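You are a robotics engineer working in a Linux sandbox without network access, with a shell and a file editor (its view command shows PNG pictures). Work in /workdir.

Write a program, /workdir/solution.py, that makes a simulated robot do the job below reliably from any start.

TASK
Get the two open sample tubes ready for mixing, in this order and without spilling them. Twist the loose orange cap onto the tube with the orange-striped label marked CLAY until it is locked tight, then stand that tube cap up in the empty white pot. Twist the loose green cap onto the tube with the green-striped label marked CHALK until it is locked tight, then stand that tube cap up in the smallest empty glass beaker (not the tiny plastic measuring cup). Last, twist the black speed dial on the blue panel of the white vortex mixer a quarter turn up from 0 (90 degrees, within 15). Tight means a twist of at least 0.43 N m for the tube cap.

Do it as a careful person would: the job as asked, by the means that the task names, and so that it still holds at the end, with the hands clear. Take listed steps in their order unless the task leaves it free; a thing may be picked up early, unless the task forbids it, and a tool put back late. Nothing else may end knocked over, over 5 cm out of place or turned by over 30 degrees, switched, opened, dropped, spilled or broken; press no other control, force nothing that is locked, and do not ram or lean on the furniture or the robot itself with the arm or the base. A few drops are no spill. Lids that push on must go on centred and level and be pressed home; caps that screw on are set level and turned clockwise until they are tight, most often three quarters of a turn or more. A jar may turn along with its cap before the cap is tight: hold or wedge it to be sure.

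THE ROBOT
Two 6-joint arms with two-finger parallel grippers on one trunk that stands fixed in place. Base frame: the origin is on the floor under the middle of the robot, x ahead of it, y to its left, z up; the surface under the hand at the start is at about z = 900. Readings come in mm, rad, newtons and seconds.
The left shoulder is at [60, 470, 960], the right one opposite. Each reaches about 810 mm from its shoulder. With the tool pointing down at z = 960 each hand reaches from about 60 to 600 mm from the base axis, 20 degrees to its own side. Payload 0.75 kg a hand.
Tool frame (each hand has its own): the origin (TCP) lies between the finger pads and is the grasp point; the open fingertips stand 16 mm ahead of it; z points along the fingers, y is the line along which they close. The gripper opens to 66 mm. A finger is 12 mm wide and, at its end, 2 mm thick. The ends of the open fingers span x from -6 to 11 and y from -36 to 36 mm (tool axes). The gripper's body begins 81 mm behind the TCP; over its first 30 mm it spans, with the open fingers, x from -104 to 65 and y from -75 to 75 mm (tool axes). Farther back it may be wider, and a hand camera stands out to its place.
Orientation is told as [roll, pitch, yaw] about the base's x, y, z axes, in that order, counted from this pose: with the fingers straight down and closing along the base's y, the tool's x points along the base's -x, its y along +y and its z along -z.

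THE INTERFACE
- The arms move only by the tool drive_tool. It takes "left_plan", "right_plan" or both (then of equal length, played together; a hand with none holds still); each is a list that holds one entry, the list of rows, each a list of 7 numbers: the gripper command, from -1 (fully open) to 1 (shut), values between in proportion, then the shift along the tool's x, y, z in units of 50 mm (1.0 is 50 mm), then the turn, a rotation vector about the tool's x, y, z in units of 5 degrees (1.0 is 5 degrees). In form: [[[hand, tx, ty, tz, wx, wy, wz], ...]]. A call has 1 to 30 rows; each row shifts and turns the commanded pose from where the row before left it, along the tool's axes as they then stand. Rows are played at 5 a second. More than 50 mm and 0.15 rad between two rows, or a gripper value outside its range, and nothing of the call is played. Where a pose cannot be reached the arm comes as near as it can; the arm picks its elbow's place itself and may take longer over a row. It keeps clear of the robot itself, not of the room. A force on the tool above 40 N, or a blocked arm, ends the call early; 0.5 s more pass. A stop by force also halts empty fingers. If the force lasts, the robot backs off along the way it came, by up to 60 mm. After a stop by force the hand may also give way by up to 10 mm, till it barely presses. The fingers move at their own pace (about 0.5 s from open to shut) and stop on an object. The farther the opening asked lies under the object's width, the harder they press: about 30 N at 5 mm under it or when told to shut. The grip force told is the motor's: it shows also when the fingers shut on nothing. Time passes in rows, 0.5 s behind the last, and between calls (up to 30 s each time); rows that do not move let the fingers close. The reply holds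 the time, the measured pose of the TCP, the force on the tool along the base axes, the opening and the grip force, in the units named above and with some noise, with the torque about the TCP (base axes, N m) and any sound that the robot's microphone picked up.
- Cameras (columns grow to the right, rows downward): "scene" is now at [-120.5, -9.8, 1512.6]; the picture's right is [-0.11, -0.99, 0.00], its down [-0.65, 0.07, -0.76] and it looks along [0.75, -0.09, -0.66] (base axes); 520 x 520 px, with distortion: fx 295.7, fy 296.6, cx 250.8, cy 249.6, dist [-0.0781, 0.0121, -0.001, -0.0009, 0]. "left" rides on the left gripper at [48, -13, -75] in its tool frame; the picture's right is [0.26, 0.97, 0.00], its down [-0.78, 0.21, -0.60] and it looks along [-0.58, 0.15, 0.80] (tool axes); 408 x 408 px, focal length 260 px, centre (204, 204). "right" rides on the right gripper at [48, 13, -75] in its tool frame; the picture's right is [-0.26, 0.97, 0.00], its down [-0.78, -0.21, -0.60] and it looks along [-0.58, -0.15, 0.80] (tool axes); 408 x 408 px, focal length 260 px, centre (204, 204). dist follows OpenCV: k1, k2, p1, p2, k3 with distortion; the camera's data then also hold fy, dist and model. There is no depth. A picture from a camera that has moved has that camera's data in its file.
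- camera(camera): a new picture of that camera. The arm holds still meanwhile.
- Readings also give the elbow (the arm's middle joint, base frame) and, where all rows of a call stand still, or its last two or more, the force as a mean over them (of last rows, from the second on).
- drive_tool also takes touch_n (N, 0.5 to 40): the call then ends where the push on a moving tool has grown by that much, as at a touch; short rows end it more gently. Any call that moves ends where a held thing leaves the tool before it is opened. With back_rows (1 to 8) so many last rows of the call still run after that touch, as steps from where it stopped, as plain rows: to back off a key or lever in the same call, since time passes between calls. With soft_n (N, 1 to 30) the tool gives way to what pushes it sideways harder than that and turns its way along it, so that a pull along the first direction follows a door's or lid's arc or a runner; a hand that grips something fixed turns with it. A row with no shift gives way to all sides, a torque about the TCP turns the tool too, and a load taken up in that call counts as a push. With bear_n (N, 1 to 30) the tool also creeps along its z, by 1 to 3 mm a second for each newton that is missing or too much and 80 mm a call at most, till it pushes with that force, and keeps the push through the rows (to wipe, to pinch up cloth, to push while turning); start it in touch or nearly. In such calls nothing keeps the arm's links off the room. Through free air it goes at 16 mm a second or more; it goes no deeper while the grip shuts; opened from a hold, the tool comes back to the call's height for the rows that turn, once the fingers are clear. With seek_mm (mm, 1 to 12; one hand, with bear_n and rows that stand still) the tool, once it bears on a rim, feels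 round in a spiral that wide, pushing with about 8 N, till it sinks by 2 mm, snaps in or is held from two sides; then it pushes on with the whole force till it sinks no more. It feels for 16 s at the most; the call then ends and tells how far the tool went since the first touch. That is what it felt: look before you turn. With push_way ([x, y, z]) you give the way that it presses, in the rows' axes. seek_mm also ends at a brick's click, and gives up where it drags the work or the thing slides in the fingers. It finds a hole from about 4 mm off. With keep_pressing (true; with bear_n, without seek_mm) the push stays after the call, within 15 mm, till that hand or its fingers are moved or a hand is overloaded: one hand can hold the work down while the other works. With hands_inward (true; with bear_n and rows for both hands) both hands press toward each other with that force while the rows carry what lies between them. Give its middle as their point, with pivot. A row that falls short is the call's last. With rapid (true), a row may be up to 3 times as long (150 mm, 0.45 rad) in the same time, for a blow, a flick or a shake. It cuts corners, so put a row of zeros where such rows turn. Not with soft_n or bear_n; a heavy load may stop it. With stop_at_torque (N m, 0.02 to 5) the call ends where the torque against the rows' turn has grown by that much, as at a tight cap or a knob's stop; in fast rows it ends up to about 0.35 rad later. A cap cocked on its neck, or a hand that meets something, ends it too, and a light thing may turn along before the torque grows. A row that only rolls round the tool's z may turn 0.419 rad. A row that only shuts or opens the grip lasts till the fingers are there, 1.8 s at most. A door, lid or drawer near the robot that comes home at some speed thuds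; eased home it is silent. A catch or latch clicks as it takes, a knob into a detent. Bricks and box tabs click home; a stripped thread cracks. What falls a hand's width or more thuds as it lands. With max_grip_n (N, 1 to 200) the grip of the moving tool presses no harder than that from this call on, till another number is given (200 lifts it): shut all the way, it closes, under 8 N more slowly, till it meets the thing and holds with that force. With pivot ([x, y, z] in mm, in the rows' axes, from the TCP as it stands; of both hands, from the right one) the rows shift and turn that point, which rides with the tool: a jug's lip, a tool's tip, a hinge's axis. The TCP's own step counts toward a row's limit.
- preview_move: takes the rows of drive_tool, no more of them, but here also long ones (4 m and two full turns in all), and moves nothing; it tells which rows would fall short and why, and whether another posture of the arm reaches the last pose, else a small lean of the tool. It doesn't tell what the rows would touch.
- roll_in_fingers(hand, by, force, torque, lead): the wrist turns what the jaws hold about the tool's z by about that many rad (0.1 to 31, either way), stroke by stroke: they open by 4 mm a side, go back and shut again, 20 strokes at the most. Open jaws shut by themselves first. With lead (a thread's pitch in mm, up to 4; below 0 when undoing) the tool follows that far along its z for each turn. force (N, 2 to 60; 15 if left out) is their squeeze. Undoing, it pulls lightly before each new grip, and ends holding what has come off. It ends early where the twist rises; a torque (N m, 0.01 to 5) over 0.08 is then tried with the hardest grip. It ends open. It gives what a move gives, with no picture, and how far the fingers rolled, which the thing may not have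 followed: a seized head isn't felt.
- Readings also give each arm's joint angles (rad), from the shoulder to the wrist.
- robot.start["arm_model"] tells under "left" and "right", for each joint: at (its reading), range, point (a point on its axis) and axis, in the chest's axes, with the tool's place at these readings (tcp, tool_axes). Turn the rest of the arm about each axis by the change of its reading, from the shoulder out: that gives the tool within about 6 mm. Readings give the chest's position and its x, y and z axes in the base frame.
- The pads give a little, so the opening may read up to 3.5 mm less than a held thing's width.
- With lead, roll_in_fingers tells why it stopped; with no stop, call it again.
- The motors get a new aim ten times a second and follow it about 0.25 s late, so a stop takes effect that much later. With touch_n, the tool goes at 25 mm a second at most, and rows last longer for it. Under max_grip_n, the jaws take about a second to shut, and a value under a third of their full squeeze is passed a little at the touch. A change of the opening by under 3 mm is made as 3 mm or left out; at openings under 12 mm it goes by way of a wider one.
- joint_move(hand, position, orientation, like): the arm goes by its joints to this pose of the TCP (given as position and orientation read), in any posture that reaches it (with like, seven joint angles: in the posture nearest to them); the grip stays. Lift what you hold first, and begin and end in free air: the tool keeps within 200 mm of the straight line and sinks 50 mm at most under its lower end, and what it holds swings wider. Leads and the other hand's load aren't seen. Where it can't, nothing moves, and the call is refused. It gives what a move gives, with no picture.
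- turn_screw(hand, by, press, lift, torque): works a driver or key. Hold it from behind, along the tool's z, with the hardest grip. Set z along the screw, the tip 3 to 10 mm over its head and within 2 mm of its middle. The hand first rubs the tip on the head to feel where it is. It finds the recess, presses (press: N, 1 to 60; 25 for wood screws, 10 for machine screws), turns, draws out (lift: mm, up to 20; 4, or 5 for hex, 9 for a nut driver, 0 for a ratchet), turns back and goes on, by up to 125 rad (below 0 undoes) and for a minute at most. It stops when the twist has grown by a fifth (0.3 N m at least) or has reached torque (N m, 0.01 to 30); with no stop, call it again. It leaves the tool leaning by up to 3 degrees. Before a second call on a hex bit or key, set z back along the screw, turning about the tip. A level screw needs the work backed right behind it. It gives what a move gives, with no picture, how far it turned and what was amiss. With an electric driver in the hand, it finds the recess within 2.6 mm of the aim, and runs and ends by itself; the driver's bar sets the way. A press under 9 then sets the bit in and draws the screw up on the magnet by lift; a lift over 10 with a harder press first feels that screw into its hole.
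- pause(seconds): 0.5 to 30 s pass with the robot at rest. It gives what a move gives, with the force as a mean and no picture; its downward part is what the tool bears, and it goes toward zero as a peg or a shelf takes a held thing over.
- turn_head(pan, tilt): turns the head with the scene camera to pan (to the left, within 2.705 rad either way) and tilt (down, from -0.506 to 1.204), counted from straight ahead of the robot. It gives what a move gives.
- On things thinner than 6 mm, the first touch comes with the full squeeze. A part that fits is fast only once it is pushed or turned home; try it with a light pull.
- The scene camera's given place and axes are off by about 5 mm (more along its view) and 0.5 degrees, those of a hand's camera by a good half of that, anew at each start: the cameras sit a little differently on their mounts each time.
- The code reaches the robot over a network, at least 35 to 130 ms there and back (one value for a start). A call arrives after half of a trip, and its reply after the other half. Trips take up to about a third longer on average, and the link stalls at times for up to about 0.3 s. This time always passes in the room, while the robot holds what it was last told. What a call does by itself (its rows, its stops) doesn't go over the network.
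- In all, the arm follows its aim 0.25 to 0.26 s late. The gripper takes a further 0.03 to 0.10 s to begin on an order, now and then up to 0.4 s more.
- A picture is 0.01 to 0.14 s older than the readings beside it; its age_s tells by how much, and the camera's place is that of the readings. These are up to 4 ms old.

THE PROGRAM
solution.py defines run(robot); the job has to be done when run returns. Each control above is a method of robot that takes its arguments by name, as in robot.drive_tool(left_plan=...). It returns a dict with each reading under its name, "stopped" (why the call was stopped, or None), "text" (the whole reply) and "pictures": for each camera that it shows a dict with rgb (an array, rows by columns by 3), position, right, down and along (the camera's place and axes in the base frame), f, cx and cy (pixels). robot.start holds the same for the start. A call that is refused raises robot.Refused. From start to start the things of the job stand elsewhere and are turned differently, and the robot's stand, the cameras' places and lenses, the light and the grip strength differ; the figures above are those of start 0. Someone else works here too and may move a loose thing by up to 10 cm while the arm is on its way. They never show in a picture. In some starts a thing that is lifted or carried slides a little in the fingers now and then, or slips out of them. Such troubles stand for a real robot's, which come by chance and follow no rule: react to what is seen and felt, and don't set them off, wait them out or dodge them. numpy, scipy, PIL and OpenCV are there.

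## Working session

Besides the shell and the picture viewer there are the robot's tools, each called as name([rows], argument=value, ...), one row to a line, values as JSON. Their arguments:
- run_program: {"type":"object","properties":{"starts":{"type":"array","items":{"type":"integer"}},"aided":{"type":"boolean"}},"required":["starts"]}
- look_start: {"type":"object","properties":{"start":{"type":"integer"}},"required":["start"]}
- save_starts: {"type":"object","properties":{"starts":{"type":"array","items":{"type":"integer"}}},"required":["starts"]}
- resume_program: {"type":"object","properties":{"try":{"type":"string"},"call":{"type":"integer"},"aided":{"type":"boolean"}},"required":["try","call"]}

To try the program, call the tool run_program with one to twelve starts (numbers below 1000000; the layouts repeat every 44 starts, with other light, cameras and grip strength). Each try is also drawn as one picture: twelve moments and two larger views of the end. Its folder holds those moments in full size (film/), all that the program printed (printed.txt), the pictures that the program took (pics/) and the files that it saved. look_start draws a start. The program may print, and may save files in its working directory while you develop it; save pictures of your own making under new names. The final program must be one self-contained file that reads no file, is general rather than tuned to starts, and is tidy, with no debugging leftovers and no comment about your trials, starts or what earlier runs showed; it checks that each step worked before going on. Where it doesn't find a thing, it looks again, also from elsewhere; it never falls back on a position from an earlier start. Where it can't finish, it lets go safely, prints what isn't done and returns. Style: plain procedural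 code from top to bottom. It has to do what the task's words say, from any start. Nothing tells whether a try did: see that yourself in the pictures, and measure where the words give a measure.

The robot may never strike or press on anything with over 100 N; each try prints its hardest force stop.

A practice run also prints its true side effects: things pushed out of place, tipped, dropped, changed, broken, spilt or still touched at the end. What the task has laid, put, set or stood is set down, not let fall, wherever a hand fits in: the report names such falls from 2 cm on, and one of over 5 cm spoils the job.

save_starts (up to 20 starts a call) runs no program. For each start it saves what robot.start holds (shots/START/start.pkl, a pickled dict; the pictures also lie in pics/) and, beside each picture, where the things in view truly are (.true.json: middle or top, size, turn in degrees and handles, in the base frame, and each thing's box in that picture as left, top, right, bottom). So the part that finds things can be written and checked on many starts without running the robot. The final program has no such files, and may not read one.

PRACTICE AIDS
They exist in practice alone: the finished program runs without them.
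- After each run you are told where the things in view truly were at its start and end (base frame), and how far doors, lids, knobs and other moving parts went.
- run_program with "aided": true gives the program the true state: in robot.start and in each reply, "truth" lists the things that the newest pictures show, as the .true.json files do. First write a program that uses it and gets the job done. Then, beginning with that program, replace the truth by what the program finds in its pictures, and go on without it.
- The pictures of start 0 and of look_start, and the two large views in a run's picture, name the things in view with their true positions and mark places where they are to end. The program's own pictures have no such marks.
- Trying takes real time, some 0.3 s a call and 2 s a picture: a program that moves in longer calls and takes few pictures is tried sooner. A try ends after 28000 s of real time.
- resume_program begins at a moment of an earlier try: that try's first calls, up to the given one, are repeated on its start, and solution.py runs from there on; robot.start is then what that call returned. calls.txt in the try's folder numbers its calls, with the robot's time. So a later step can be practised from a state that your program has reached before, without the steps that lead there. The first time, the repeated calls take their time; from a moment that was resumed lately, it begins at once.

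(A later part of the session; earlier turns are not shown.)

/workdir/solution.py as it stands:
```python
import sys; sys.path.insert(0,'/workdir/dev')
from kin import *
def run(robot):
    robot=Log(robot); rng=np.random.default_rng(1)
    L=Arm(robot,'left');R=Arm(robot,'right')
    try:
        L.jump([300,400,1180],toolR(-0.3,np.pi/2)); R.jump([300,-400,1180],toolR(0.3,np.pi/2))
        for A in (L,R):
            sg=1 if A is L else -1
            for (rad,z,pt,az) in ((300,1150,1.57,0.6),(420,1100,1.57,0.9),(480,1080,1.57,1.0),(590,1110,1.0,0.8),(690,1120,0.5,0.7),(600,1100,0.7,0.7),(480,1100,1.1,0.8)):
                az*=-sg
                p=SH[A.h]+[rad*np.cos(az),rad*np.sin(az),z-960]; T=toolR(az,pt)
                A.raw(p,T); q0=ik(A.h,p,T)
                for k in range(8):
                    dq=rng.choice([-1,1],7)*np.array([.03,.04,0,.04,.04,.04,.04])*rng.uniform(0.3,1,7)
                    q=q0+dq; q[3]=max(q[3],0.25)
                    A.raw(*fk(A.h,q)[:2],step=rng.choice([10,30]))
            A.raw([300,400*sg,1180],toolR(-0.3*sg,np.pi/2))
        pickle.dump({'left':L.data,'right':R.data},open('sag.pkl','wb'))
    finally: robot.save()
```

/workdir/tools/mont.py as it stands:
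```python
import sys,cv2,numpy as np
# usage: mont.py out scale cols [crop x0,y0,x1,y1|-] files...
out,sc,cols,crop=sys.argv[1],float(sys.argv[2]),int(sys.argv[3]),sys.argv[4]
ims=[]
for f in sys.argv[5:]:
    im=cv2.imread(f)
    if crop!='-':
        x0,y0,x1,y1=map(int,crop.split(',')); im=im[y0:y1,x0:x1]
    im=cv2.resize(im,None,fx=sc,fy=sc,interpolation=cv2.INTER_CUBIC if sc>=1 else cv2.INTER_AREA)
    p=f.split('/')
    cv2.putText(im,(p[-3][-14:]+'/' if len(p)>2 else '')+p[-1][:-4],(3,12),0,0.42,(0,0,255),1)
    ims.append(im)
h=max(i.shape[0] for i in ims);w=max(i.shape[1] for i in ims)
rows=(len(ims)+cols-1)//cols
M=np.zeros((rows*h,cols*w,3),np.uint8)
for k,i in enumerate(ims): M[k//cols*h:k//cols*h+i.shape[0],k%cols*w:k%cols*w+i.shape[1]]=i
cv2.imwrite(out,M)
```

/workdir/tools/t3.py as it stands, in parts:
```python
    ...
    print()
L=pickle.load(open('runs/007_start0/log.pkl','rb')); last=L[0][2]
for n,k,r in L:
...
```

```bash
cd /workdir; mkdir -p src; cat > src/a_arm.py <<'E'
# ---------------------------------------------------------------- arm geometry

def turn(axis, angle):
    """Rotation matrix about a unit axis."""
    return Rotation.from_rotvec(np.multiply(axis, angle)).as_matrix()


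def turn_y(angle):
    c, s = np.cos(angle), np.sin(angle)
    return np.array([[c, 0, s], [0, 1, 0], [-s, 0, c]])


def turn_z(angle):
    c, s = np.cos(angle), np.sin(angle)
    return np.array([[c, -s, 0], [s, c, 0], [0, 0, 1]])


def rotvec(matrix):
    return Rotation.from_matrix(matrix).as_rotvec()


def unit(v):
    return v / np.linalg.norm(v, axis=-1, keepdims=True)


def at_height(point, z):
    return np.array([point[0], point[1], z], float)


def tool_axes(heading, dip, roll=0.0):
    """Tool pointing along a heading and dipping under the horizon, its camera underneath."""
    return turn_z(heading) @ turn_y(dip + np.pi / 2) @ turn_z(roll)


def outward(hand, point):
    """Heading from a hand's shoulder to a point."""
    return np.arctan2(point[1] - SHOULDER[hand][1], point[0] - SHOULDER[hand][0])


def span(hand, point):
    """Horizontal distance from a hand's shoulder to a point."""
    return np.hypot(point[1] - SHOULDER[hand][1], point[0] - SHOULDER[hand][0])


def forward(hand, q):
    """TCP, tool axes and elbow for six joint angles."""
    base = turn_z(q[0])
    elbow = SHOULDER[hand] + (base @ turn_y(q[1] + ELBOW_BEND))[:, 2] * UPPER_ARM
    forearm = base @ turn_y(q[1] + q[2])
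    axes = forearm @ turn_z(q[3]) @ turn_y(q[4]) @ turn_z(q[5])
    return elbow + forearm[:, 2] * FOREARM + axes[:, 2] * HAND_LENGTH, axes, elbow


def inverse(hand, point, axes, near=None):
    """Joint angles for a pose (elbow up, wrist nearest to `near`); None if out of reach."""
    wrist = point - axes[:, 2] * HAND_LENGTH - SHOULDER[hand]
    cosine = (wrist @ wrist - UPPER_ARM ** 2 - FOREARM ** 2) / (2 * UPPER_ARM * FOREARM)
    if abs(cosine) > 0.992:
        return None
    bend = np.arccos(cosine)
    heading = np.arctan2(wrist[1], wrist[0])
    lean = (np.arctan2(np.hypot(wrist[0], wrist[1]), wrist[2])
            - np.arctan2(FOREARM * np.sin(bend), UPPER_ARM + FOREARM * cosine))
    local = (turn_z(heading) @ turn_y(lean + bend)).T @ axes
    pitch, twist = np.arccos(np.clip(local[2, 2], -1, 1)), np.arctan2(local[1, 2], local[0, 2])
    if abs(twist - (0.0 if near is None else near[3])) > np.pi / 2:
        pitch, twist = -pitch, twist - np.pi * np.sign(twist)
    rest = (turn_z(twist) @ turn_y(pitch)).T @ local
    q = np.array([heading, lean - ELBOW_BEND, bend + ELBOW_BEND,
                  twist, pitch, np.arctan2(rest[1, 0], rest[0, 0])])
    return q if np.all((q > JOINT_LOW) & (q < JOINT_HIGH)) else None


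def give(q):
    """How far each soft joint sags under gravity, and how far friction makes it trail."""
    angles = np.cumsum([q[1], q[2], q[4]]) + [ELBOW_BEND, 0, 0]
    load = np.sin(angles) @ [0.61, 0.60, 0.20]
    sag = np.array([0, 0.026 * load, 0.006, 0, 0.004 * np.sin(angles[2]), 0])
    drag = np.array([0.0025, 0.004 + 0.0135 * load, 0.006, 0.0025, 0.0035, 0.0025])
    return sag, drag


# ---------------------------------------------------------------- moving

def call(name, **arguments):
    """Use one control of the robot and keep its readings."""
    reply = getattr(state["robot"], name)(**arguments)
    if "clock" in reply:
        state["reading"] = reply
    return reply


def pose(hand):
    reading = state["reading"]
    angles = Rotation.from_euler("xyz", reading[hand + "_orientation"])
    return np.array(reading[hand + "_position"]), angles.as_matrix() @ TOOL_DOWN


def joints(hand):
    q = np.delete(state["reading"][hand + "_joint angles"], 2)
    return q * [-1, 1, 1, -1, 1, -1] if hand == "left" else q


def gap(hand):
    return state["reading"][hand + "_finger_gap"]


def rows_between(hand, start, end):
    """The rows that take the commanded pose from start to end."""
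    shift, spin = end[0] - start[0], rotvec(start[1].T @ end[1])
    count = int(max(np.linalg.norm(shift) / 48, np.linalg.norm(spin) / 0.145)) + 1
    rows = []
    for k in range(count):
        axes = start[1] @ turn(spin, k / count)
        step = np.r_[axes.T @ shift / 50, np.degrees(spin) / 5] / count
        rows.append([state["grip"][hand]] + step.tolist())
    return rows


def follow(hand, poses, **options):
    """Drive through poses, a row each, leading every joint by its sag and its friction."""
    q = inverse(hand, *pose(hand), joints(hand))
    q = joints(hand) if q is None else q
    way = state["way"][hand].copy()
    sag, drag = give(q)
    aim = forward(hand, q - sag + drag * way)
    rows, ways = [], []
    for point, axes in poses:
        goal = inverse(hand, point, axes, q)
        if goal is None:
            raise Trouble(f"the {hand} arm can't reach {np.round(point)}")
        moving = abs(goal - q) > JOINT_DEADBAND
        way = np.where(moving, np.sign(goal - q), way)
        q = np.where(moving, goal, q)
        sag, drag = give(q)
        last, aim = aim, forward(hand, q - sag + drag * way)
        new = rows_between(hand, last, aim)
        rows += new
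        ways += [way] * len(new)
    for k in range(0, len(rows), 30):
        before = joints(hand)
        reply = call("drive_tool", **{hand + "_plan": [rows[k:k + 30]]}, **options)
        if reply["stopped"]:
            note_way(hand, before)
            return reply["stopped"]
        state["way"][hand] = ways[min(k + 29, len(rows) - 1)]
    return None


def note_way(hand, before):
    """After a move that the robot ended by itself, note which way each joint last went."""
    change = joints(hand) - before
    state["way"][hand] = np.where(abs(change) > 0.004, np.sign(change), state["way"][hand])


def line(start, end, step=30.0, spin_step=0.11):
    """Poses along a straight line, easing into the last one."""
    spin = rotvec(end[1] @ start[1].T)
    count = max(np.linalg.norm(end[0] - start[0]) / step, np.linalg.norm(spin) / spin_step)
    shares = np.arange(1, int(count) + 2) / (int(count) + 1)
    if count > 0.6:
        shares = np.r_[shares[:-1], 1 - 0.3 * shares[0], 1]
    return [(start[0] + (end[0] - start[0]) * s, turn(spin, s) @ start[1]) for s in shares]


def move(hand, point, axes=None, within=1.5, step=30.0):
    """Go straight to a pose and correct until the readings lie near enough to it."""
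    axes = pose(hand)[1] if axes is None else axes
    for attempt in range(5):
        here = pose(hand)
        off = np.linalg.norm(point - here[0])
        askew = np.linalg.norm(rotvec(axes @ here[1].T))
        if off < within and askew < 0.008 + 0.004 * within:
            break
        stopped = follow(hand, line(here, (point, axes), step))
        if stopped:
            raise Trouble(f"the {hand} hand was stopped: {stopped}")


def swing(hand, point, axes):
    """Go by the joints to a pose in free air."""
    q, before = inverse(hand, point, axes), joints(hand)
    if q is None:
        raise Trouble(f"the {hand} arm can't reach {np.round(point)}")
    way = np.sign(q - before)
    sag, drag = give(q)
    aim, aim_axes, _ = forward(hand, q - sag + drag * way)
    like = np.insert(q * [-1, 1, 1, -1, 1, -1] if hand == "left" else q, 2, 0.0)
    call("joint_move", hand=hand, position=aim.tolist(), like=like.tolist(),
         orientation=Rotation.from_matrix(aim_axes @ TOOL_DOWN).as_euler("xyz").tolist())
    state["way"][hand] = way


def set_grip(hand, opening, **options):
    """Ask for an opening in mm; 0 shuts the fingers."""
    state["grip"][hand] = float(np.clip(1 - 2 * opening / FULL_OPENING, -1, 1))
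    row = [state["grip"][hand], 0, 0, 0, 0, 0, 0]
    call("drive_tool", **{hand + "_plan": [[row]]}, **options)
E
cat > src/0_head.py <<'E'
"""Cap two sample tubes, stand them in the pot and the beaker, and set the mixer's dial."""
import warnings

import cv2
import numpy as np
from scipy.optimize import least_squares
from scipy.spatial.transform import Rotation

warnings.filterwarnings("ignore", message="Gimbal lock")

# The robot (mm, rad).
HANDS = ("left", "right")
SHOULDER = {"left": np.array([60.0, 470, 960]), "right": np.array([60.0, -470, 960])}
UPPER_ARM, FOREARM, HAND_LENGTH, ELBOW_BEND = 305.85, 300.0, 199.7, 0.196
JOINT_LOW = np.array([-3.0, -1.75, 0.1, -3.0, -1.78, -3.0])
JOINT_HIGH = np.array([3.0, 1.2, 3.0, 3.0, 2.17, 3.0])
JOINT_DEADBAND = np.array([0.0008, 0.0012, 0.0015, 0.003, 0.003, 0.004])
TOOL_DOWN = np.diag([-1.0, 1.0, -1.0])
FULL_OPENING = 66.0
UP = np.array([0.0, 0.0, 1.0])

state = {}


class Trouble(Exception):
    """A step didn't work as meant."""

E
cat > dev/harness.py <<'E'
import pickle, numpy as np
np.set_printoptions(suppress=True,linewidth=170,precision=2)
class Log:
    def __init__(s,robot): s.r=robot; s.log=[('start',{},robot.start)]; s.start=robot.start; s.Refused=robot.Refused
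    def __getattr__(s,n):
        def f(**k):
            r=getattr(s.r,n)(**k); s.log.append((n,k,r)); return r
        return f
    def save(s): pickle.dump(s.log,open('log.pkl','wb'))
E
cat > tools/mk.sh <<'E'
#!/bin/bash
# mk.sh exp.py : experiment build (library parts + experiment); mk.sh : plain build
cd /workdir
if [ -n "$1" ]; then (for f in src/[0-9a-y]_*.py; do cat $f; echo; done; echo "import sys; sys.path.insert(0,'/workdir/dev'); from harness import *"; cat $1) > solution.py
else (for f in src/[0-9a-z]_*.py; do cat $f; [ $f != src/z_run.py ] && echo && echo; done) > solution.py; fi
python3 -m py_compile solution.py && echo built
E
chmod +x tools/mk.sh; mkdir -p exp; cat > exp/common.py <<'E'
def init(robot):
    robot=Log(robot); state.update(robot=robot,reading=robot.start,way={h:np.zeros(6) for h in HANDS},grip={h:(-1.0 if robot.start[h+'_finger_gap']>60 else 1.0) for h in HANDS}); return robot
def show(h,tag=''):
    r=state['reading']; print(tag,round(r['clock'],1),h[0],r[h+'_position'],r[h+'_orientation'],r[h+'_ft_force'],r[h+'_ft_torque'],r[h+'_finger_gap'],r[h+'_finger_force'],r['stopped'] or '')
def tr(name,near):
    T=[t for t in state['reading']['truth'] if t['name']==name]
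    return min(T,key=lambda t:np.linalg.norm(np.array(t['centre'][:2])-near[:2]))
def ts(t): return f"{t['centre']} yaw {t['yaw']} tilt {t['tilt']}"
def extra(r):
    return [l for l in r['text'].split('\n') if not l.startswith(('left_','right_','chest','head','clock'))]
E
cat exp/common.py - > exp/e1.py <<'E'
def run(robot):
    robot=init(robot)
    try:
        C,H='left','right'
        swing('left',np.array([300,400,1150.]),tool_axes(-0.3,np.pi/2)); swing('right',np.array([300,-400,1150.]),tool_axes(0.3,np.pi/2))
        call('camera',camera='scene'); call('pause',seconds=0.5)
        cap=np.array(tr('tube cap',np.array([350,70]))['centre']); tube=np.array(tr('sample tube',np.array([359,153]))['centre'])
        A=tool_axes(outward(C,cap)+1.0,np.pi/2)
        n=len(robot.log)
        move(C,at_height(cap,1070),A); show(C,len(robot.log)-n)
        move(C,at_height(cap,950),A,within=1); show(C,len(robot.log)-n); call('camera',camera=C)
        move(C,at_height(cap,919),A,within=1,step=10); show(C,len(robot.log)-n); call('camera',camera=C)
        set_grip(C,0); show(C); call('camera',camera=C); print(ts(tr('tube cap',cap)))
        move(C,at_height(cap,1060),A); show(C);  call('camera',camera=C); print(ts(tr('tube cap',cap)))
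        move(C,np.array([300,350,1100.]),tool_axes(-0.4,np.pi/2))
        B=tool_axes(outward(H,tube),0.26); g=at_height(tube,962)
        swing(H,g-B[:,2]*110+[0,0,90],B); show(H)
        move(H,g-B[:,2]*70,B); show(H); call('camera',camera=H)
        move(H,g,B,within=1,step=10); show(H); call('camera',camera=H)
        set_grip(H,0); show(H); call('camera',camera=H); print(ts(tr('sample tube',tube)))
        A=tool_axes(outward(C,tube),np.pi/2,-1.5)
        move(C,at_height(tube,1070),A); show(C); call('camera',camera=C)
        move(C,at_height(tube,1040),A); show(C); call('camera',camera=H); call('camera',camera=C); call('camera',camera='scene')
        for k in range(3):
            call('pause',seconds=0.5)
            c,t=tr('tube cap',tube),tr('sample tube',tube); print(ts(c),ts(t))
            move(C,pose(C)[0]+at_height(t['centre'],1021)-c['centre'],A,within=0.7); show(C)
        call('camera',camera=H); call('camera',camera=C); call('pause',seconds=0.5); print('CALL',len(robot.log)-1)
        c,t=tr('tube cap',tube),tr('sample tube',tube); print(ts(c),ts(t))
    finally: robot.save()
E
tools/mk.sh exp/e1.py; python3 - <<'E'
import sys; sys.path.insert(0,'/workdir'); from solution import *
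d=pickle.load(open('shots/0/start.pkl','rb')); state['reading']=d
for h in HANDS: print(joints(h)-inverse(h,*pose(h)), forward(h,joints(h))[0]-pose(h)[0]); 
print(tool_axes(0,np.pi/2).round(2), inverse('left',np.array([359,153,1070.]),tool_axes(outward('left',[359,153]),np.pi/2,-1.5)))
E
```

```text
built
[-0. -0.  0. -0.  0.  0.] [-0.36  0.22  0.23]
[-0.  0. -0. -0.  0. -0.] [-0.03 -0.34 -0.24]
[[-1.  0.  0.]
 [ 0.  1.  0.]
 [-0.  0. -1.]] [-0.81  0.27  1.18  0.    1.69 -1.5 ]
```

run_program(starts=[12], aided=true)

```text
start 12: the program crashed; ended at 4 s after 4 calls; force stops 0; side effects: none; picture: runs/010_start12/film.png
truly, at the start (base frame, mm): sample tube middle [469.0, 14.0, 955.0], turned 34.0 degrees; rod pot middle [647.0, -137.0, 945.0], turned -130.0 degrees; sample tube middle [359.0, 153.0, 955.0], turned -128.0 degrees; small beaker middle [585.0, 65.0, 936.0], turned 116.0 degrees; vortex speed dial middle [593.0, 158.0, 953.0], turned to 0.0 degrees (shut 0.0, open 180.0); tube cap middle [341.0, -490.0, 993.0], turned -110.0 degrees; sample tube middle [341.0, -490.0, 948.0], turned -110.0 degrees; glass beaker middle [408.0, -437.0, 945.0], turned -115.0 degrees; rubber stopper middle [403.0, -453.0, 922.0], turned -90.0 degrees; steel nut middle [369.0, -590.0, 902.0], turned -75.0 degrees; tube cap middle [350.0, 70.0, 906.0], turned -90.0 degrees; rate key middle [514.0, -507.0, 945.0], slid to -0.0 (shut 0.0, open 2.0); volume key middle [514.0, -531.0, 945.0], slid to -0.0 (shut 0.0, open 2.0); stop key middle [514.0, -555.0, 945.0], slid to -0.0 (shut 0.0, open 2.0); run key middle [514.0, -579.0, 945.0], slid to -0.0 (shut 0.0, open 2.0); syringe tip cap middle [390.0, -672.0, 908.0], turned -90.0 degrees
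truly, at the end (base frame, mm): sample tube middle [469.0, 14.0, 955.0], turned 34.0 degrees; rod pot middle [647.0, -137.0, 945.0], turned -130.0 degrees; sample tube middle [359.0, 153.0, 955.0], turned -128.0 degrees; small beaker middle [585.0, 65.0, 936.0], turned 116.0 degrees; vortex speed dial middle [593.0, 158.0, 953.0], turned to 0.0 degrees (shut 0.0, open 180.0); tube cap middle [341.0, -490.0, 993.0], turned -110.0 degrees; sample tube middle [341.0, -490.0, 948.0], turned -110.0 degrees; glass beaker middle [408.0, -437.0, 945.0], turned -115.0 degrees; rubber stopper middle [403.0, -453.0, 922.0], turned -90.0 degrees; rate key middle [514.0, -507.0, 945.0], slid to -0.0 (shut 0.0, open 2.0); steel nut middle [369.0, -590.0, 902.0], turned -75.0 degrees; volume key middle [514.0, -531.0, 945.0], slid to -0.0 (shut 0.0, open 2.0); stir dial middle [559.0, 370.0, 951.0], turned to 0.0 degrees (shut 0.0, open 180.0); stop key middle [514.0, -555.0, 945.0], slid to -0.0 (shut 0.0, open 2.0); heat dial middle [559.0, 470.0, 951.0], turned to 0.0 degrees (shut 0.0, open 180.0); measuring cup middle [542.0, -295.0, 919.0], turned -90.0 degrees
truly, parts that move: vortex speed dial turns from 0 (shut) to 180 (open) degrees: 0 at the start, 0 to 0 on the way, 0 at the end; rate key slides from 0 (shut) to 2 (open) mm: -0 at the start, -0 to -0 on the way, -0 at the end; volume key slides from 0 (shut) to 2 (open) mm: -0 at the start, -0 to -0 on the way, -0 at the end; stop key slides from 0 (shut) to 2 (open) mm: -0 at the start, -0 to -0 on the way, -0 at the end; run key slides from 0 (shut) to 2 (open) mm: -0 at the start, -0 to -0 on the way, -0 at the end; stir dial turns from 0 (shut) to 180 (open) degrees: 0 at the start, 0 to 0 on the way, 0 at the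 end; heat dial turns from 0 (shut) to 180 (open) degrees: 0 at the start, 0 to 0 on the way, 0 at the end
Traceback (most recent call last):
  File "solution.py", line 248, in run
    move(C,at_height(cap,1070),A); show(C,len(robot.log)-n)
    ~~~~^^^^^^^^^^^^^^^^^^^^^^^^^
  File "solution.py", line 203, in move
    stopped = follow(hand, line(here, (point, axes), step))
  File "solution.py", line 159, in follow
    raise Trouble(f"the {hand} arm can't reach {np.round(point)}")
<run_path>.Trouble: the left arm can't reach [ 316.   44. 1118.]
```

```bash
cd /workdir; cat > dev/mock.py <<'E'
import sys,pickle,runpy,copy,numpy as np
from scipy.spatial.transform import Rotation as Rot
class Refused(Exception): pass
class Mock:
    Refused=Refused
    def __init__(s,G,start):
        s.G=G; s.start=pickle.load(open(f'/workdir/shots/{start}/start.pkl','rb')); s.r=dict(s.start); s.t=0
        s.r['truth']=[dict(name=n,centre=c,yaw=0,tilt=0) for n,c in (('tube cap',[350,70,1021]),('sample tube',[359,153,955]))]
        s.q={};s.cmd={}
        for h in('left','right'):
            q=np.delete(s.r[h+'_joint angles'],2); s.q[h]=q*[-1,1,1,-1,1,-1] if h=='left' else q
            s.cmd[h]=G['forward'](h,s.q[h]-G['give'](s.q[h])[0])[:2]
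    def setq(s,h):
        qc=s.G['inverse'](h,*s.cmd[h],s.q[h])
        if qc is None: print('MOCK: unreachable command',h,s.cmd[h][0]); return
        sag,drag=s.G['give'](qc); s.q[h]=np.clip(s.q[h],qc+sag-drag,qc+sag+drag)
    def reply(s):
        r=dict(s.r); r['clock']=s.t; r['stopped']=None; r['text']=''
        for h,q in s.q.items():
            p,R,_=s.G['forward'](h,q); r[h+'_position']=p.round(1).tolist(); r[h+'_orientation']=Rot.from_matrix(R@np.diag([-1.,1,-1])).as_euler('xyz').round(3).tolist()
            r[h+'_joint angles']=np.insert(q*[-1,1,1,-1,1,-1] if h=='left' else q,2,0).tolist()
        return r
    def drive_tool(s,left_plan=None,right_plan=None,**k):
        for h,pl in(('left',left_plan),('right',right_plan)):
            if pl:
                assert 1<=len(pl[0])<=30
                for row in pl[0]:
                    assert np.linalg.norm(row[1:4])<=1 and np.radians(5*np.linalg.norm(row[4:]))<=(0.15 if any(row[1:6]) else .419),row
                    p,R=s.cmd[h]; s.cmd[h]=(p+R@np.array(row[1:4])*50,R@Rot.from_rotvec(np.radians(np.array(row[4:])*5)).as_matrix()); s.setq(h); s.t+=.2
                    s.r[h+'_finger_gap']=33*(1-row[0])
        s.t+=.5; return s.reply()
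    def joint_move(s,hand,position,orientation,like=None):
        s.cmd[hand]=(np.array(position),Rot.from_euler('xyz',orientation).as_matrix()@np.diag([-1.,1,-1]))
        q=np.delete(like,2); s.q[hand]=q*[-1,1,1,-1,1,-1] if hand=='left' else q; s.setq(hand); s.t+=2; return s.reply()
    def __getattr__(s,n): return lambda **k:s.reply()
if __name__=='__main__':
    import os; os.chdir('/workdir/tmp'); sys.path.insert(0,'/workdir'); import solution
    solution.run(Mock(vars(solution),int(sys.argv[1])))
E
sed -i "s/cap=np.array(tr('tube cap',np.array(\[350,70\]))\['centre'\]); tube=.*/cap=np.array([350,70,906.]); tube=np.array([359,153,955.])/; s/call('camera',camera=C); print(ts(tr('tube cap',cap)))/call('camera',camera=C); call('pause',seconds=.5); print(ts(tr('tube cap',cap)))/" exp/e1.py; sed -i "s/            call('pause',seconds=0.5)/            call('camera',camera=C); call('pause',seconds=0.5)/" exp/e1.py; sed -i "s/    return min(T,key/    if not T: return dict(centre=[0,0,0],yaw=0,tilt=0)\n    return min(T,key/" exp/e1.py exp/common.py;  tools/mk.sh exp/e1.py; python3 dev/mock.py 12 | cut -c1-100 | tail -32
```

```text
built
1 7.1 l [350.0, 70.0, 1069.8] [0.0, 0.001, 0.057] [-0.1, 0.2, 0.1] [0.04, -0.02, 0.05] 66.0 0.1 
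2 8.6 l [350.0, 70.1, 950.0] [-0.0, 0.001, 0.057] [-0.1, 0.2, 0.1] [0.04, -0.02, 0.05] 66.0 0.1 
4 10.1 l [350.0, 70.0, 919.0] [-0.001, 0.0, 0.057] [-0.1, 0.2, 0.1] [0.04, -0.02, 0.05] 66.0 0.1 
 10.8 l [350.0, 70.0, 919.0] [-0.001, 0.0, 0.057] [-0.1, 0.2, 0.1] [0.04, -0.02, 0.05] 0.0 0.1 
[350, 70, 1021] yaw 0 tilt 0
 12.7 l [350.1, 69.9, 1060.0] [0.0, 0.001, 0.057] [-0.1, 0.2, 0.1] [0.04, -0.02, 0.05] 0.0 0.1 
[350, 70, 1021] yaw 0 tilt 0
 17.4 r [313.0, 57.2, 1080.3] [0.0, -1.311, 1.123] [-1.6, 0.3, 0.8] [0.02, 0.03, -0.02] 66.0 0.0 
 18.9 r [329.6, 92.0, 979.9] [0.001, -1.311, 1.122] [-1.6, 0.3, 0.8] [0.02, 0.03, -0.02] 66.0 0.0 
 21.2 r [358.9, 153.1, 962.0] [0.004, -1.31, 1.12] [-1.6, 0.3, 0.8] [0.02, 0.03, -0.02] 66.0 0.0 
 21.9 r [358.9, 153.1, 962.0] [0.004, -1.31, 1.12] [-1.6, 0.3, 0.8] [0.02, 0.03, -0.02] 0.0 0.0 
[359, 153, 955] yaw 0 tilt 0
 24.6 l [358.8, 152.9, 1069.9] [0.0, 0.001, 0.685] [-0.1, 0.2, 0.1] [0.04, -0.02, 0.05] 0.0 0.1 
 25.5 l [358.9, 152.8, 1039.7] [0.001, 0.001, 0.685] [-0.1, 0.2, 0.1] [0.04, -0.02, 0.05] 0.0 0.1 
[350, 70, 1021] yaw 0 tilt 0 [359, 153, 955] yaw 0 tilt 0
 26.8 l [367.8, 235.6, 1039.7] [-0.0, 0.001, 0.685] [-0.1, 0.2, 0.1] [0.04, -0.02, 0.05] 0.0 0.1 
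[350, 70, 1021] yaw 0 tilt 0 [359, 153, 955] yaw 0 tilt 0
 28.1 l [376.3, 318.6, 1039.6] [0.001, 0.001, 0.686] [-0.1, 0.2, 0.1] [0.04, -0.02, 0.05] 0.0 0.1 
[350, 70, 1021] yaw 0 tilt 0 [359, 153, 955] yaw 0 tilt 0
 29.4 l [384.9, 401.6, 1039.6] [0.001, 0.002, 0.685] [-0.1, 0.2, 0.1] [0.04, -0.02, 0.05] 0.0 0.1 
CALL 41
[350, 70, 1021] yaw 0 tilt 0 [359, 153, 955] yaw 0 tilt 0
```

run_program(starts=[12], aided=true)

```text
start 12: the program crashed; ended at 15 s after 13 calls; force stops 1, the hardest at 42 N; side effects: none; picture: runs/011_start12/film.png
truly, at the start (base frame, mm): sample tube middle [469.0, 14.0, 955.0], turned 34.0 degrees; rod pot middle [647.0, -137.0, 945.0], turned -130.0 degrees; sample tube middle [359.0, 153.0, 955.0], turned -128.0 degrees; small beaker middle [585.0, 65.0, 936.0], turned 116.0 degrees; vortex speed dial middle [593.0, 158.0, 953.0], turned to 0.0 degrees (shut 0.0, open 180.0); tube cap middle [341.0, -490.0, 993.0], turned -110.0 degrees; sample tube middle [341.0, -490.0, 948.0], turned -110.0 degrees; glass beaker middle [408.0, -437.0, 945.0], turned -115.0 degrees; rubber stopper middle [403.0, -453.0, 922.0], turned -90.0 degrees; steel nut middle [369.0, -590.0, 902.0], turned -75.0 degrees; tube cap middle [350.0, 70.0, 906.0], turned -90.0 degrees; rate key middle [514.0, -507.0, 945.0], slid to -0.0 (shut 0.0, open 2.0); volume key middle [514.0, -531.0, 945.0], slid to -0.0 (shut 0.0, open 2.0); stop key middle [514.0, -555.0, 945.0], slid to -0.0 (shut 0.0, open 2.0); run key middle [514.0, -579.0, 945.0], slid to -0.0 (shut 0.0, open 2.0); syringe tip cap middle [390.0, -672.0, 908.0], turned -90.0 degrees
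truly, at the end (base frame, mm): sample tube middle [469.0, 14.0, 955.0], turned 34.0 degrees; rod pot middle [647.0, -137.0, 945.0], turned -130.0 degrees; sample tube middle [360.0, 153.0, 955.0], turned -128.0 degrees; small beaker middle [585.0, 65.0, 936.0], turned 116.0 degrees; vortex speed dial middle [593.0, 158.0, 953.0], turned to 0.0 degrees (shut 0.0, open 180.0); tube cap middle [350.0, 70.0, 906.0], turned -90.0 degrees; tube cap middle [350.0, -90.0, 906.0], turned -90.0 degrees; tube cap middle [341.0, -490.0, 993.0], turned -110.0 degrees; sample tube middle [341.0, -490.0, 948.0], turned -110.0 degrees; glass beaker middle [408.0, -437.0, 945.0], turned -115.0 degrees; rubber stopper middle [403.0, -453.0, 922.0], turned -90.0 degrees; rate key middle [514.0, -507.0, 945.0], slid to -0.0 (shut 0.0, open 2.0); steel nut middle [369.0, -590.0, 902.0], turned -75.0 degrees; volume key middle [514.0, -531.0, 945.0], slid to -0.0 (shut 0.0, open 2.0); vortex mixer middle [658.0, 180.0, 941.0], turned -90.0 degrees; stop key middle [514.0, -555.0, 945.0], slid to -0.0 (shut 0.0, open 2.0)
truly, parts that move: vortex speed dial turns from 0 (shut) to 180 (open) degrees: 0 at the start, 0 to 0 on the way, 0 at the end; rate key slides from 0 (shut) to 2 (open) mm: -0 at the start, -0 to -0 on the way, -0 at the end; volume key slides from 0 (shut) to 2 (open) mm: -0 at the start, -0 to -0 on the way, -0 at the end; stop key slides from 0 (shut) to 2 (open) mm: -0 at the start, -0 to -0 on the way, -0 at the end; run key slides from 0 (shut) to 2 (open) mm: -0 at the start, -0 to -0 on the way, -0 at the end; stir dial turns from 0 (shut) to 180 (open) degrees: 0 at the start, 0 to 0 on the way, 0 at the end; heat dial turns from 0 (shut) to 180 (open) degrees: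 0 at the start, 0 to 0 on the way, 0 at the end
3 8.6 l [349.0, 70.1, 1070.6] [-0.002, 0.005, 0.056] [-12.0, 15.3, -11.2] [-0.33, -0.35, -0.02] 66.0 0.1 
6 11.8 l [349.4, 69.4, 949.6] [0.0, 0.0, 0.052] [-11.3, 15.9, -4.3] [-0.34, -0.1, 0.02] 66.0 0.1 
Traceback (most recent call last):
  File "solution.py", line 251, in run
    move(C,at_height(cap,919),A,within=1,step=10); show(C,len(robot.log)-n); call('camera',camera=C)
    ~~~~^^^^^^^^^^^^^^^^^^^^^^^^^^^^^^^^^^^^^^^^^
  File "solution.py", line 205, in move
    raise Trouble(f"the {hand} hand was stopped: {stopped}")
<run_path>.Trouble: the left hand was stopped: stopped in row 3 (left hand): the force on the tool passed its limit at 42 N (the readings are from after the stop); the commanded pose is now the measured one
```

```bash
cd /workdir
d=$(ls -d runs/011*); cat $d/printed.txt | cut -c1-160; ls $d/pics/*.png | wc -l
```

```text
3 8.6 l [349.0, 70.1, 1070.6] [-0.002, 0.005, 0.056] [-12.0, 15.3, -11.2] [-0.33, -0.35, -0.02] 66.0 0.1 
6 11.8 l [349.4, 69.4, 949.6] [0.0, 0.0, 0.052] [-11.3, 15.9, -4.3] [-0.34, -0.1, 0.02] 66.0 0.1 
Traceback (most recent call last):
  File "solution.py", line 251, in run
    move(C,at_height(cap,919),A,within=1,step=10); show(C,len(robot.log)-n); call('camera',camera=C)
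    ~~~~^^^^^^^^^^^^^^^^^^^^^^^^^^^^^^^^^^^^^^^^^
  File "solution.py", line 205, in move
    raise Trouble(f"the {hand} hand was stopped: {stopped}")
<run_path>.Trouble: the left hand was stopped: stopped in row 3 (left hand): the force on the tool passed its limit at 42 N (the readings are from after the sto
5
```

```bash
cd /workdir; python3 tools/mont.py tmp/a.png 0.8 2 - $(ls runs/011*/film/*.png | tail -2); python3 - <<'E'
import re
s=open('/workdir/src/a_arm.py').read()
s=s.replace('''        before = joints(hand)
        reply = call("drive_tool", **{hand + "_plan": [rows[k:k + 30]]}, **options)
        if reply["stopped"]:
            note_way(hand, before)
''','''        reply = call("drive_tool", **{hand + "_plan": [rows[k:k + 30]]}, **options)
        if reply["stopped"]:
            slacken(hand)
''')
a=s.index('def note_way'); b=s.index('def line(')
s=s[:a]+'''def slacken(hand):
    """Note that the robot has made the measured pose its commanded one."""
    sag, drag = give(joints(hand))
    state["way"][hand] = np.clip(sag / drag, -1, 1)


'''+s[b:]
open('/workdir/src/a_arm.py','w').write(s)
E
sed -i 's/outward(C,cap)+1.0/outward(C,cap)/' exp/e1.py; tools/mk.sh exp/e1.py
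```

```text
built
```

View /workdir/tmp/a.png

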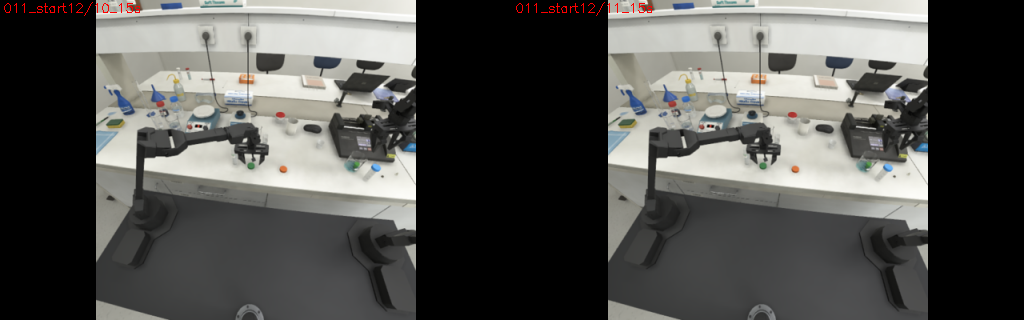

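run_program(starts=[12], aided=true)

```text
start 12: the program ran to its end; ended at 57 s after 65 calls; force stops 0; side effects: tube chalk is still touched; tube chalk/cap is still touched; picture: runs/012_start12/film.png
truly, at the start (base frame, mm): sample tube middle [469.0, 14.0, 955.0], turned 34.0 degrees; rod pot middle [647.0, -137.0, 945.0], turned -130.0 degrees; sample tube middle [359.0, 153.0, 955.0], turned -128.0 degrees; small beaker middle [585.0, 65.0, 936.0], turned 116.0 degrees; vortex speed dial middle [593.0, 158.0, 953.0], turned to 0.0 degrees (shut 0.0, open 180.0); tube cap middle [341.0, -490.0, 993.0], turned -110.0 degrees; sample tube middle [341.0, -490.0, 948.0], turned -110.0 degrees; glass beaker middle [408.0, -437.0, 945.0], turned -115.0 degrees; rubber stopper middle [403.0, -453.0, 922.0], turned -90.0 degrees; steel nut middle [369.0, -590.0, 902.0], turned -75.0 degrees; tube cap middle [350.0, 70.0, 906.0], turned -90.0 degrees; rate key middle [514.0, -507.0, 945.0], slid to -0.0 (shut 0.0, open 2.0); volume key middle [514.0, -531.0, 945.0], slid to -0.0 (shut 0.0, open 2.0); stop key middle [514.0, -555.0, 945.0], slid to -0.0 (shut 0.0, open 2.0); run key middle [514.0, -579.0, 945.0], slid to -0.0 (shut 0.0, open 2.0); syringe tip cap middle [390.0, -672.0, 908.0], turned -90.0 degrees
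truly, at the end (base frame, mm): sample tube middle [469.0, 14.0, 955.0], turned 34.0 degrees; rod pot middle [647.0, -137.0, 945.0], turned -130.0 degrees; sample tube middle [351.0, 158.0, 955.0], turned -126.0 degrees; small beaker middle [585.0, 65.0, 936.0], turned 116.0 degrees; tube cap middle [352.0, 158.0, 1022.0], turned 4.0 degrees; stir dial middle [559.0, 370.0, 951.0], turned to 0.0 degrees (shut 0.0, open 180.0); vortex mixer middle [658.0, 180.0, 941.0], turned -90.0 degrees; vortex cup middle [673.0, 180.0, 994.0], slid to -0.0 (shut 0.0, open 4.0); syringe drawer middle [477.0, 295.0, 669.0], slid to 0.0 (shut 0.0, open 340.0); heat dial middle [559.0, 470.0, 951.0], turned to 0.0 degrees (shut 0.0, open 180.0); hotplate stirrer middle [653.0, 420.0, 945.0], turned -90.0 degrees
truly, parts that move: vortex speed dial turns from 0 (shut) to 180 (open) degrees: 0 at the start, 0 to 0 on the way, 0 at the end; rate key slides from 0 (shut) to 2 (open) mm: -0 at the start, -0 to -0 on the way, -0 at the end; volume key slides from 0 (shut) to 2 (open) mm: -0 at the start, -0 to -0 on the way, -0 at the end; stop key slides from 0 (shut) to 2 (open) mm: -0 at the start, -0 to -0 on the way, -0 at the end; run key slides from 0 (shut) to 2 (open) mm: -0 at the start, -0 to -0 on the way, -0 at the end; stir dial turns from 0 (shut) to 180 (open) degrees: 0 at the start, 0 to 0 on the way, 0 at the end; heat dial turns from 0 (shut) to 180 (open) degrees: 0 at the start, 0 to 0 on the way, 0 at the end; vortex cup slides from 0 (shut) to 4 (open) mm: -0 at the start, -0 to -0 on the way, -0 at the end
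5 10.2 l [350.1, 71.2, 1071.7] [0.002, -0.002, -0.939] [-2.4, 2.6, 1.8] [0.31, 0.24, 0.06] 66.0 0.0 
9 14.2 l [350.0, 70.1, 950.9] [0.004, 0.0, -0.944] [0.7, 0.3, -7.3] [-0.41, -0.16, 0.02] 66.0 0.1 
12 16.6 l [349.8, 70.1, 918.6] [0.002, -0.007, -0.942] [0.7, -3.4, 6.4] [0.46, 0.21, 0.0] 66.0 0.1 
 18.1 l [349.2, 69.9, 917.3] [-0.003, -0.003, -0.942] [-3.8, 4.1, 3.8] [-0.03, -0.26, -0.03] 34.5 29.8 
[348.0, 68.0, 906.0] yaw -90.0 tilt 0
 21.1 l [349.5, 69.6, 1060.5] [-0.002, 0.0, -0.944] [-14.7, 19.0, -10.7] [-0.43, -0.16, 0.03] 34.5 30.4 
[349.0, 69.0, 1050.0] yaw -89.0 tilt 0
 28.0 r [312.8, 56.6, 1083.5] [0.015, -1.316, 1.107] [1.2, 1.2, 7.4] [-0.37, 0.09, 0.03] 66.0 0.0 
 31.1 r [329.0, 92.9, 979.2] [0.019, -1.307, 1.103] [4.9, 11.0, -3.4] [-0.34, 0.22, -0.04] 66.0 0.1 
 33.3 r [358.5, 153.6, 962.6] [-0.019, -1.314, 1.147] [-10.3, -18.9, 1.0] [0.36, -0.11, -0.03] 66.0 0.1 
 34.8 r [358.5, 153.7, 961.1] [-0.004, -1.307, 1.131] [-9.5, -19.0, 2.4] [0.39, -0.13, -0.03] 24.0 30.0 
[349.0, 157.0, 956.0] yaw -126.0 tilt 1
 38.4 l [359.8, 152.4, 1071.0] [-0.002, 0.0, 0.686] [-10.7, 13.7, -8.2] [-0.33, -0.35, -0.02] 34.5 30.0 
 40.4 l [358.9, 152.6, 1039.5] [0.003, 0.002, 0.684] [13.6, -16.0, 5.5] [0.27, 0.29, 0.05] 34.5 30.1 
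[358.0, 150.0, 1028.0] yaw 4.0 tilt 2 [350.0, 157.0, 956.0] yaw -126.0 tilt 1
 45.5 l [350.1, 159.2, 1033.2] [-0.003, 0.002, 0.681] [-10.2, 10.2, -6.0] [-0.15, -0.04, 0.0] 34.5 29.7 
[349.0, 156.0, 1022.0] yaw 4.0 tilt 2 [350.0, 158.0, 956.0] yaw -126.0 tilt 1
 50.4 l [351.2, 161.6, 1032.2] [0.002, 0.0, 0.684] [1.3, -0.5, -7.8] [-0.33, -0.3, 0.04] 34.5 30.4 
[350.0, 158.0, 1021.0] yaw 4.0 tilt 2 [351.0, 158.0, 955.0] yaw -126.0 tilt 1
 55.3 l [353.0, 161.3, 1033.0] [-0.002, 0.002, 0.686] [3.5, -5.0, -4.3] [-0.15, -0.12, 0.02] 34.5 30.1 
CALL 65
[352.0, 158.0, 1022.0] yaw 4.0 tilt 2 [351.0, 158.0, 955.0] yaw -126.0 tilt 1
```

```bash
cd /workdir; d=$(ls -d runs/012*); cat $d/printed.txt | cut -c1-130 | head -14; cat > tools/pics.py <<'E'
import sys,pickle,cv2,numpy as np
# pics.py run cols scale idx...   (hand pictures upright); idx = log index, or negative picture count
L=pickle.load(open(sys.argv[1]+'/log.pkl','rb')); cols=int(sys.argv[2]); sc=float(sys.argv[3])
P=[(i,k['camera'],r['pictures'][k['camera']]['rgb']) for i,(n,k,r) in enumerate(L) if n=='camera']
if len(sys.argv)==4: print([(i,c[0]) for i,c,_ in P]); sys.exit()
sel=[]
for a in sys.argv[4:]:
    if ':' in a: lo,hi=[int(x) if x else None for x in a.split(':')]; sel+=P[lo:hi] if (lo or 0)<0 else [p for p in P if (lo or 0)<=p[0]<=(hi or 1e9)]
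    else: sel+=[P[int(a)]] if int(a)<0 else [p for p in P if p[0]==int(a)]
ims=[]
for i,c,im in sel:
    im=im[::-1,::-1,::-1] if c!='scene' else im[60:468,56:464,::-1]
    im=cv2.resize(im,None,fx=sc,fy=sc,interpolation=cv2.INTER_CUBIC if sc>1 else cv2.INTER_AREA); cv2.putText(im,f'{i} {c}',(3,14),0,0.5,(0,0,255),1); ims.append(im)
while len(ims)%cols: ims.append(ims[0]*0)
cv2.imwrite('/workdir/tmp/a.png',np.vstack([np.hstack(ims[i:i+cols]) for i in range(0,len(ims),cols)]))
E
python3 tools/pics.py $d 4 1; python3 tools/pics.py $d 4 1 0: 
```

```text
5 10.2 l [350.1, 71.2, 1071.7] [0.002, -0.002, -0.939] [-2.4, 2.6, 1.8] [0.31, 0.24, 0.06] 66.0 0.0 
9 14.2 l [350.0, 70.1, 950.9] [0.004, 0.0, -0.944] [0.7, 0.3, -7.3] [-0.41, -0.16, 0.02] 66.0 0.1 
12 16.6 l [349.8, 70.1, 918.6] [0.002, -0.007, -0.942] [0.7, -3.4, 6.4] [0.46, 0.21, 0.0] 66.0 0.1 
 18.1 l [349.2, 69.9, 917.3] [-0.003, -0.003, -0.942] [-3.8, 4.1, 3.8] [-0.03, -0.26, -0.03] 34.5 29.8 
[348.0, 68.0, 906.0] yaw -90.0 tilt 0
 21.1 l [349.5, 69.6, 1060.5] [-0.002, 0.0, -0.944] [-14.7, 19.0, -10.7] [-0.43, -0.16, 0.03] 34.5 30.4 
[349.0, 69.0, 1050.0] yaw -89.0 tilt 0
 28.0 r [312.8, 56.6, 1083.5] [0.015, -1.316, 1.107] [1.2, 1.2, 7.4] [-0.37, 0.09, 0.03] 66.0 0.0 
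 31.1 r [329.0, 92.9, 979.2] [0.019, -1.307, 1.103] [4.9, 11.0, -3.4] [-0.34, 0.22, -0.04] 66.0 0.1 
 33.3 r [358.5, 153.6, 962.6] [-0.019, -1.314, 1.147] [-10.3, -18.9, 1.0] [0.36, -0.11, -0.03] 66.0 0.1 
 34.8 r [358.5, 153.7, 961.1] [-0.004, -1.307, 1.131] [-9.5, -19.0, 2.4] [0.39, -0.13, -0.03] 24.0 30.0 
[349.0, 157.0, 956.0] yaw -126.0 tilt 1
 38.4 l [359.8, 152.4, 1071.0] [-0.002, 0.0, 0.686] [-10.7, 13.7, -8.2] [-0.33, -0.35, -0.02] 34.5 30.0 
 40.4 l [358.9, 152.6, 1039.5] [0.003, 0.002, 0.684] [13.6, -16.0, 5.5] [0.27, 0.29, 0.05] 34.5 30.1 
[(3, 's'), (14, 'l'), (17, 'l'), (19, 'l'), (22, 'l'), (29, 'r'), (31, 'r'), (33, 'r'), (36, 'l'), (39, 'r'), (40, 'l'), (41, 's'), (42, 'l'), (49, 'l'), (56, 'l'), (63, 'r'), (64, 'l')]
```

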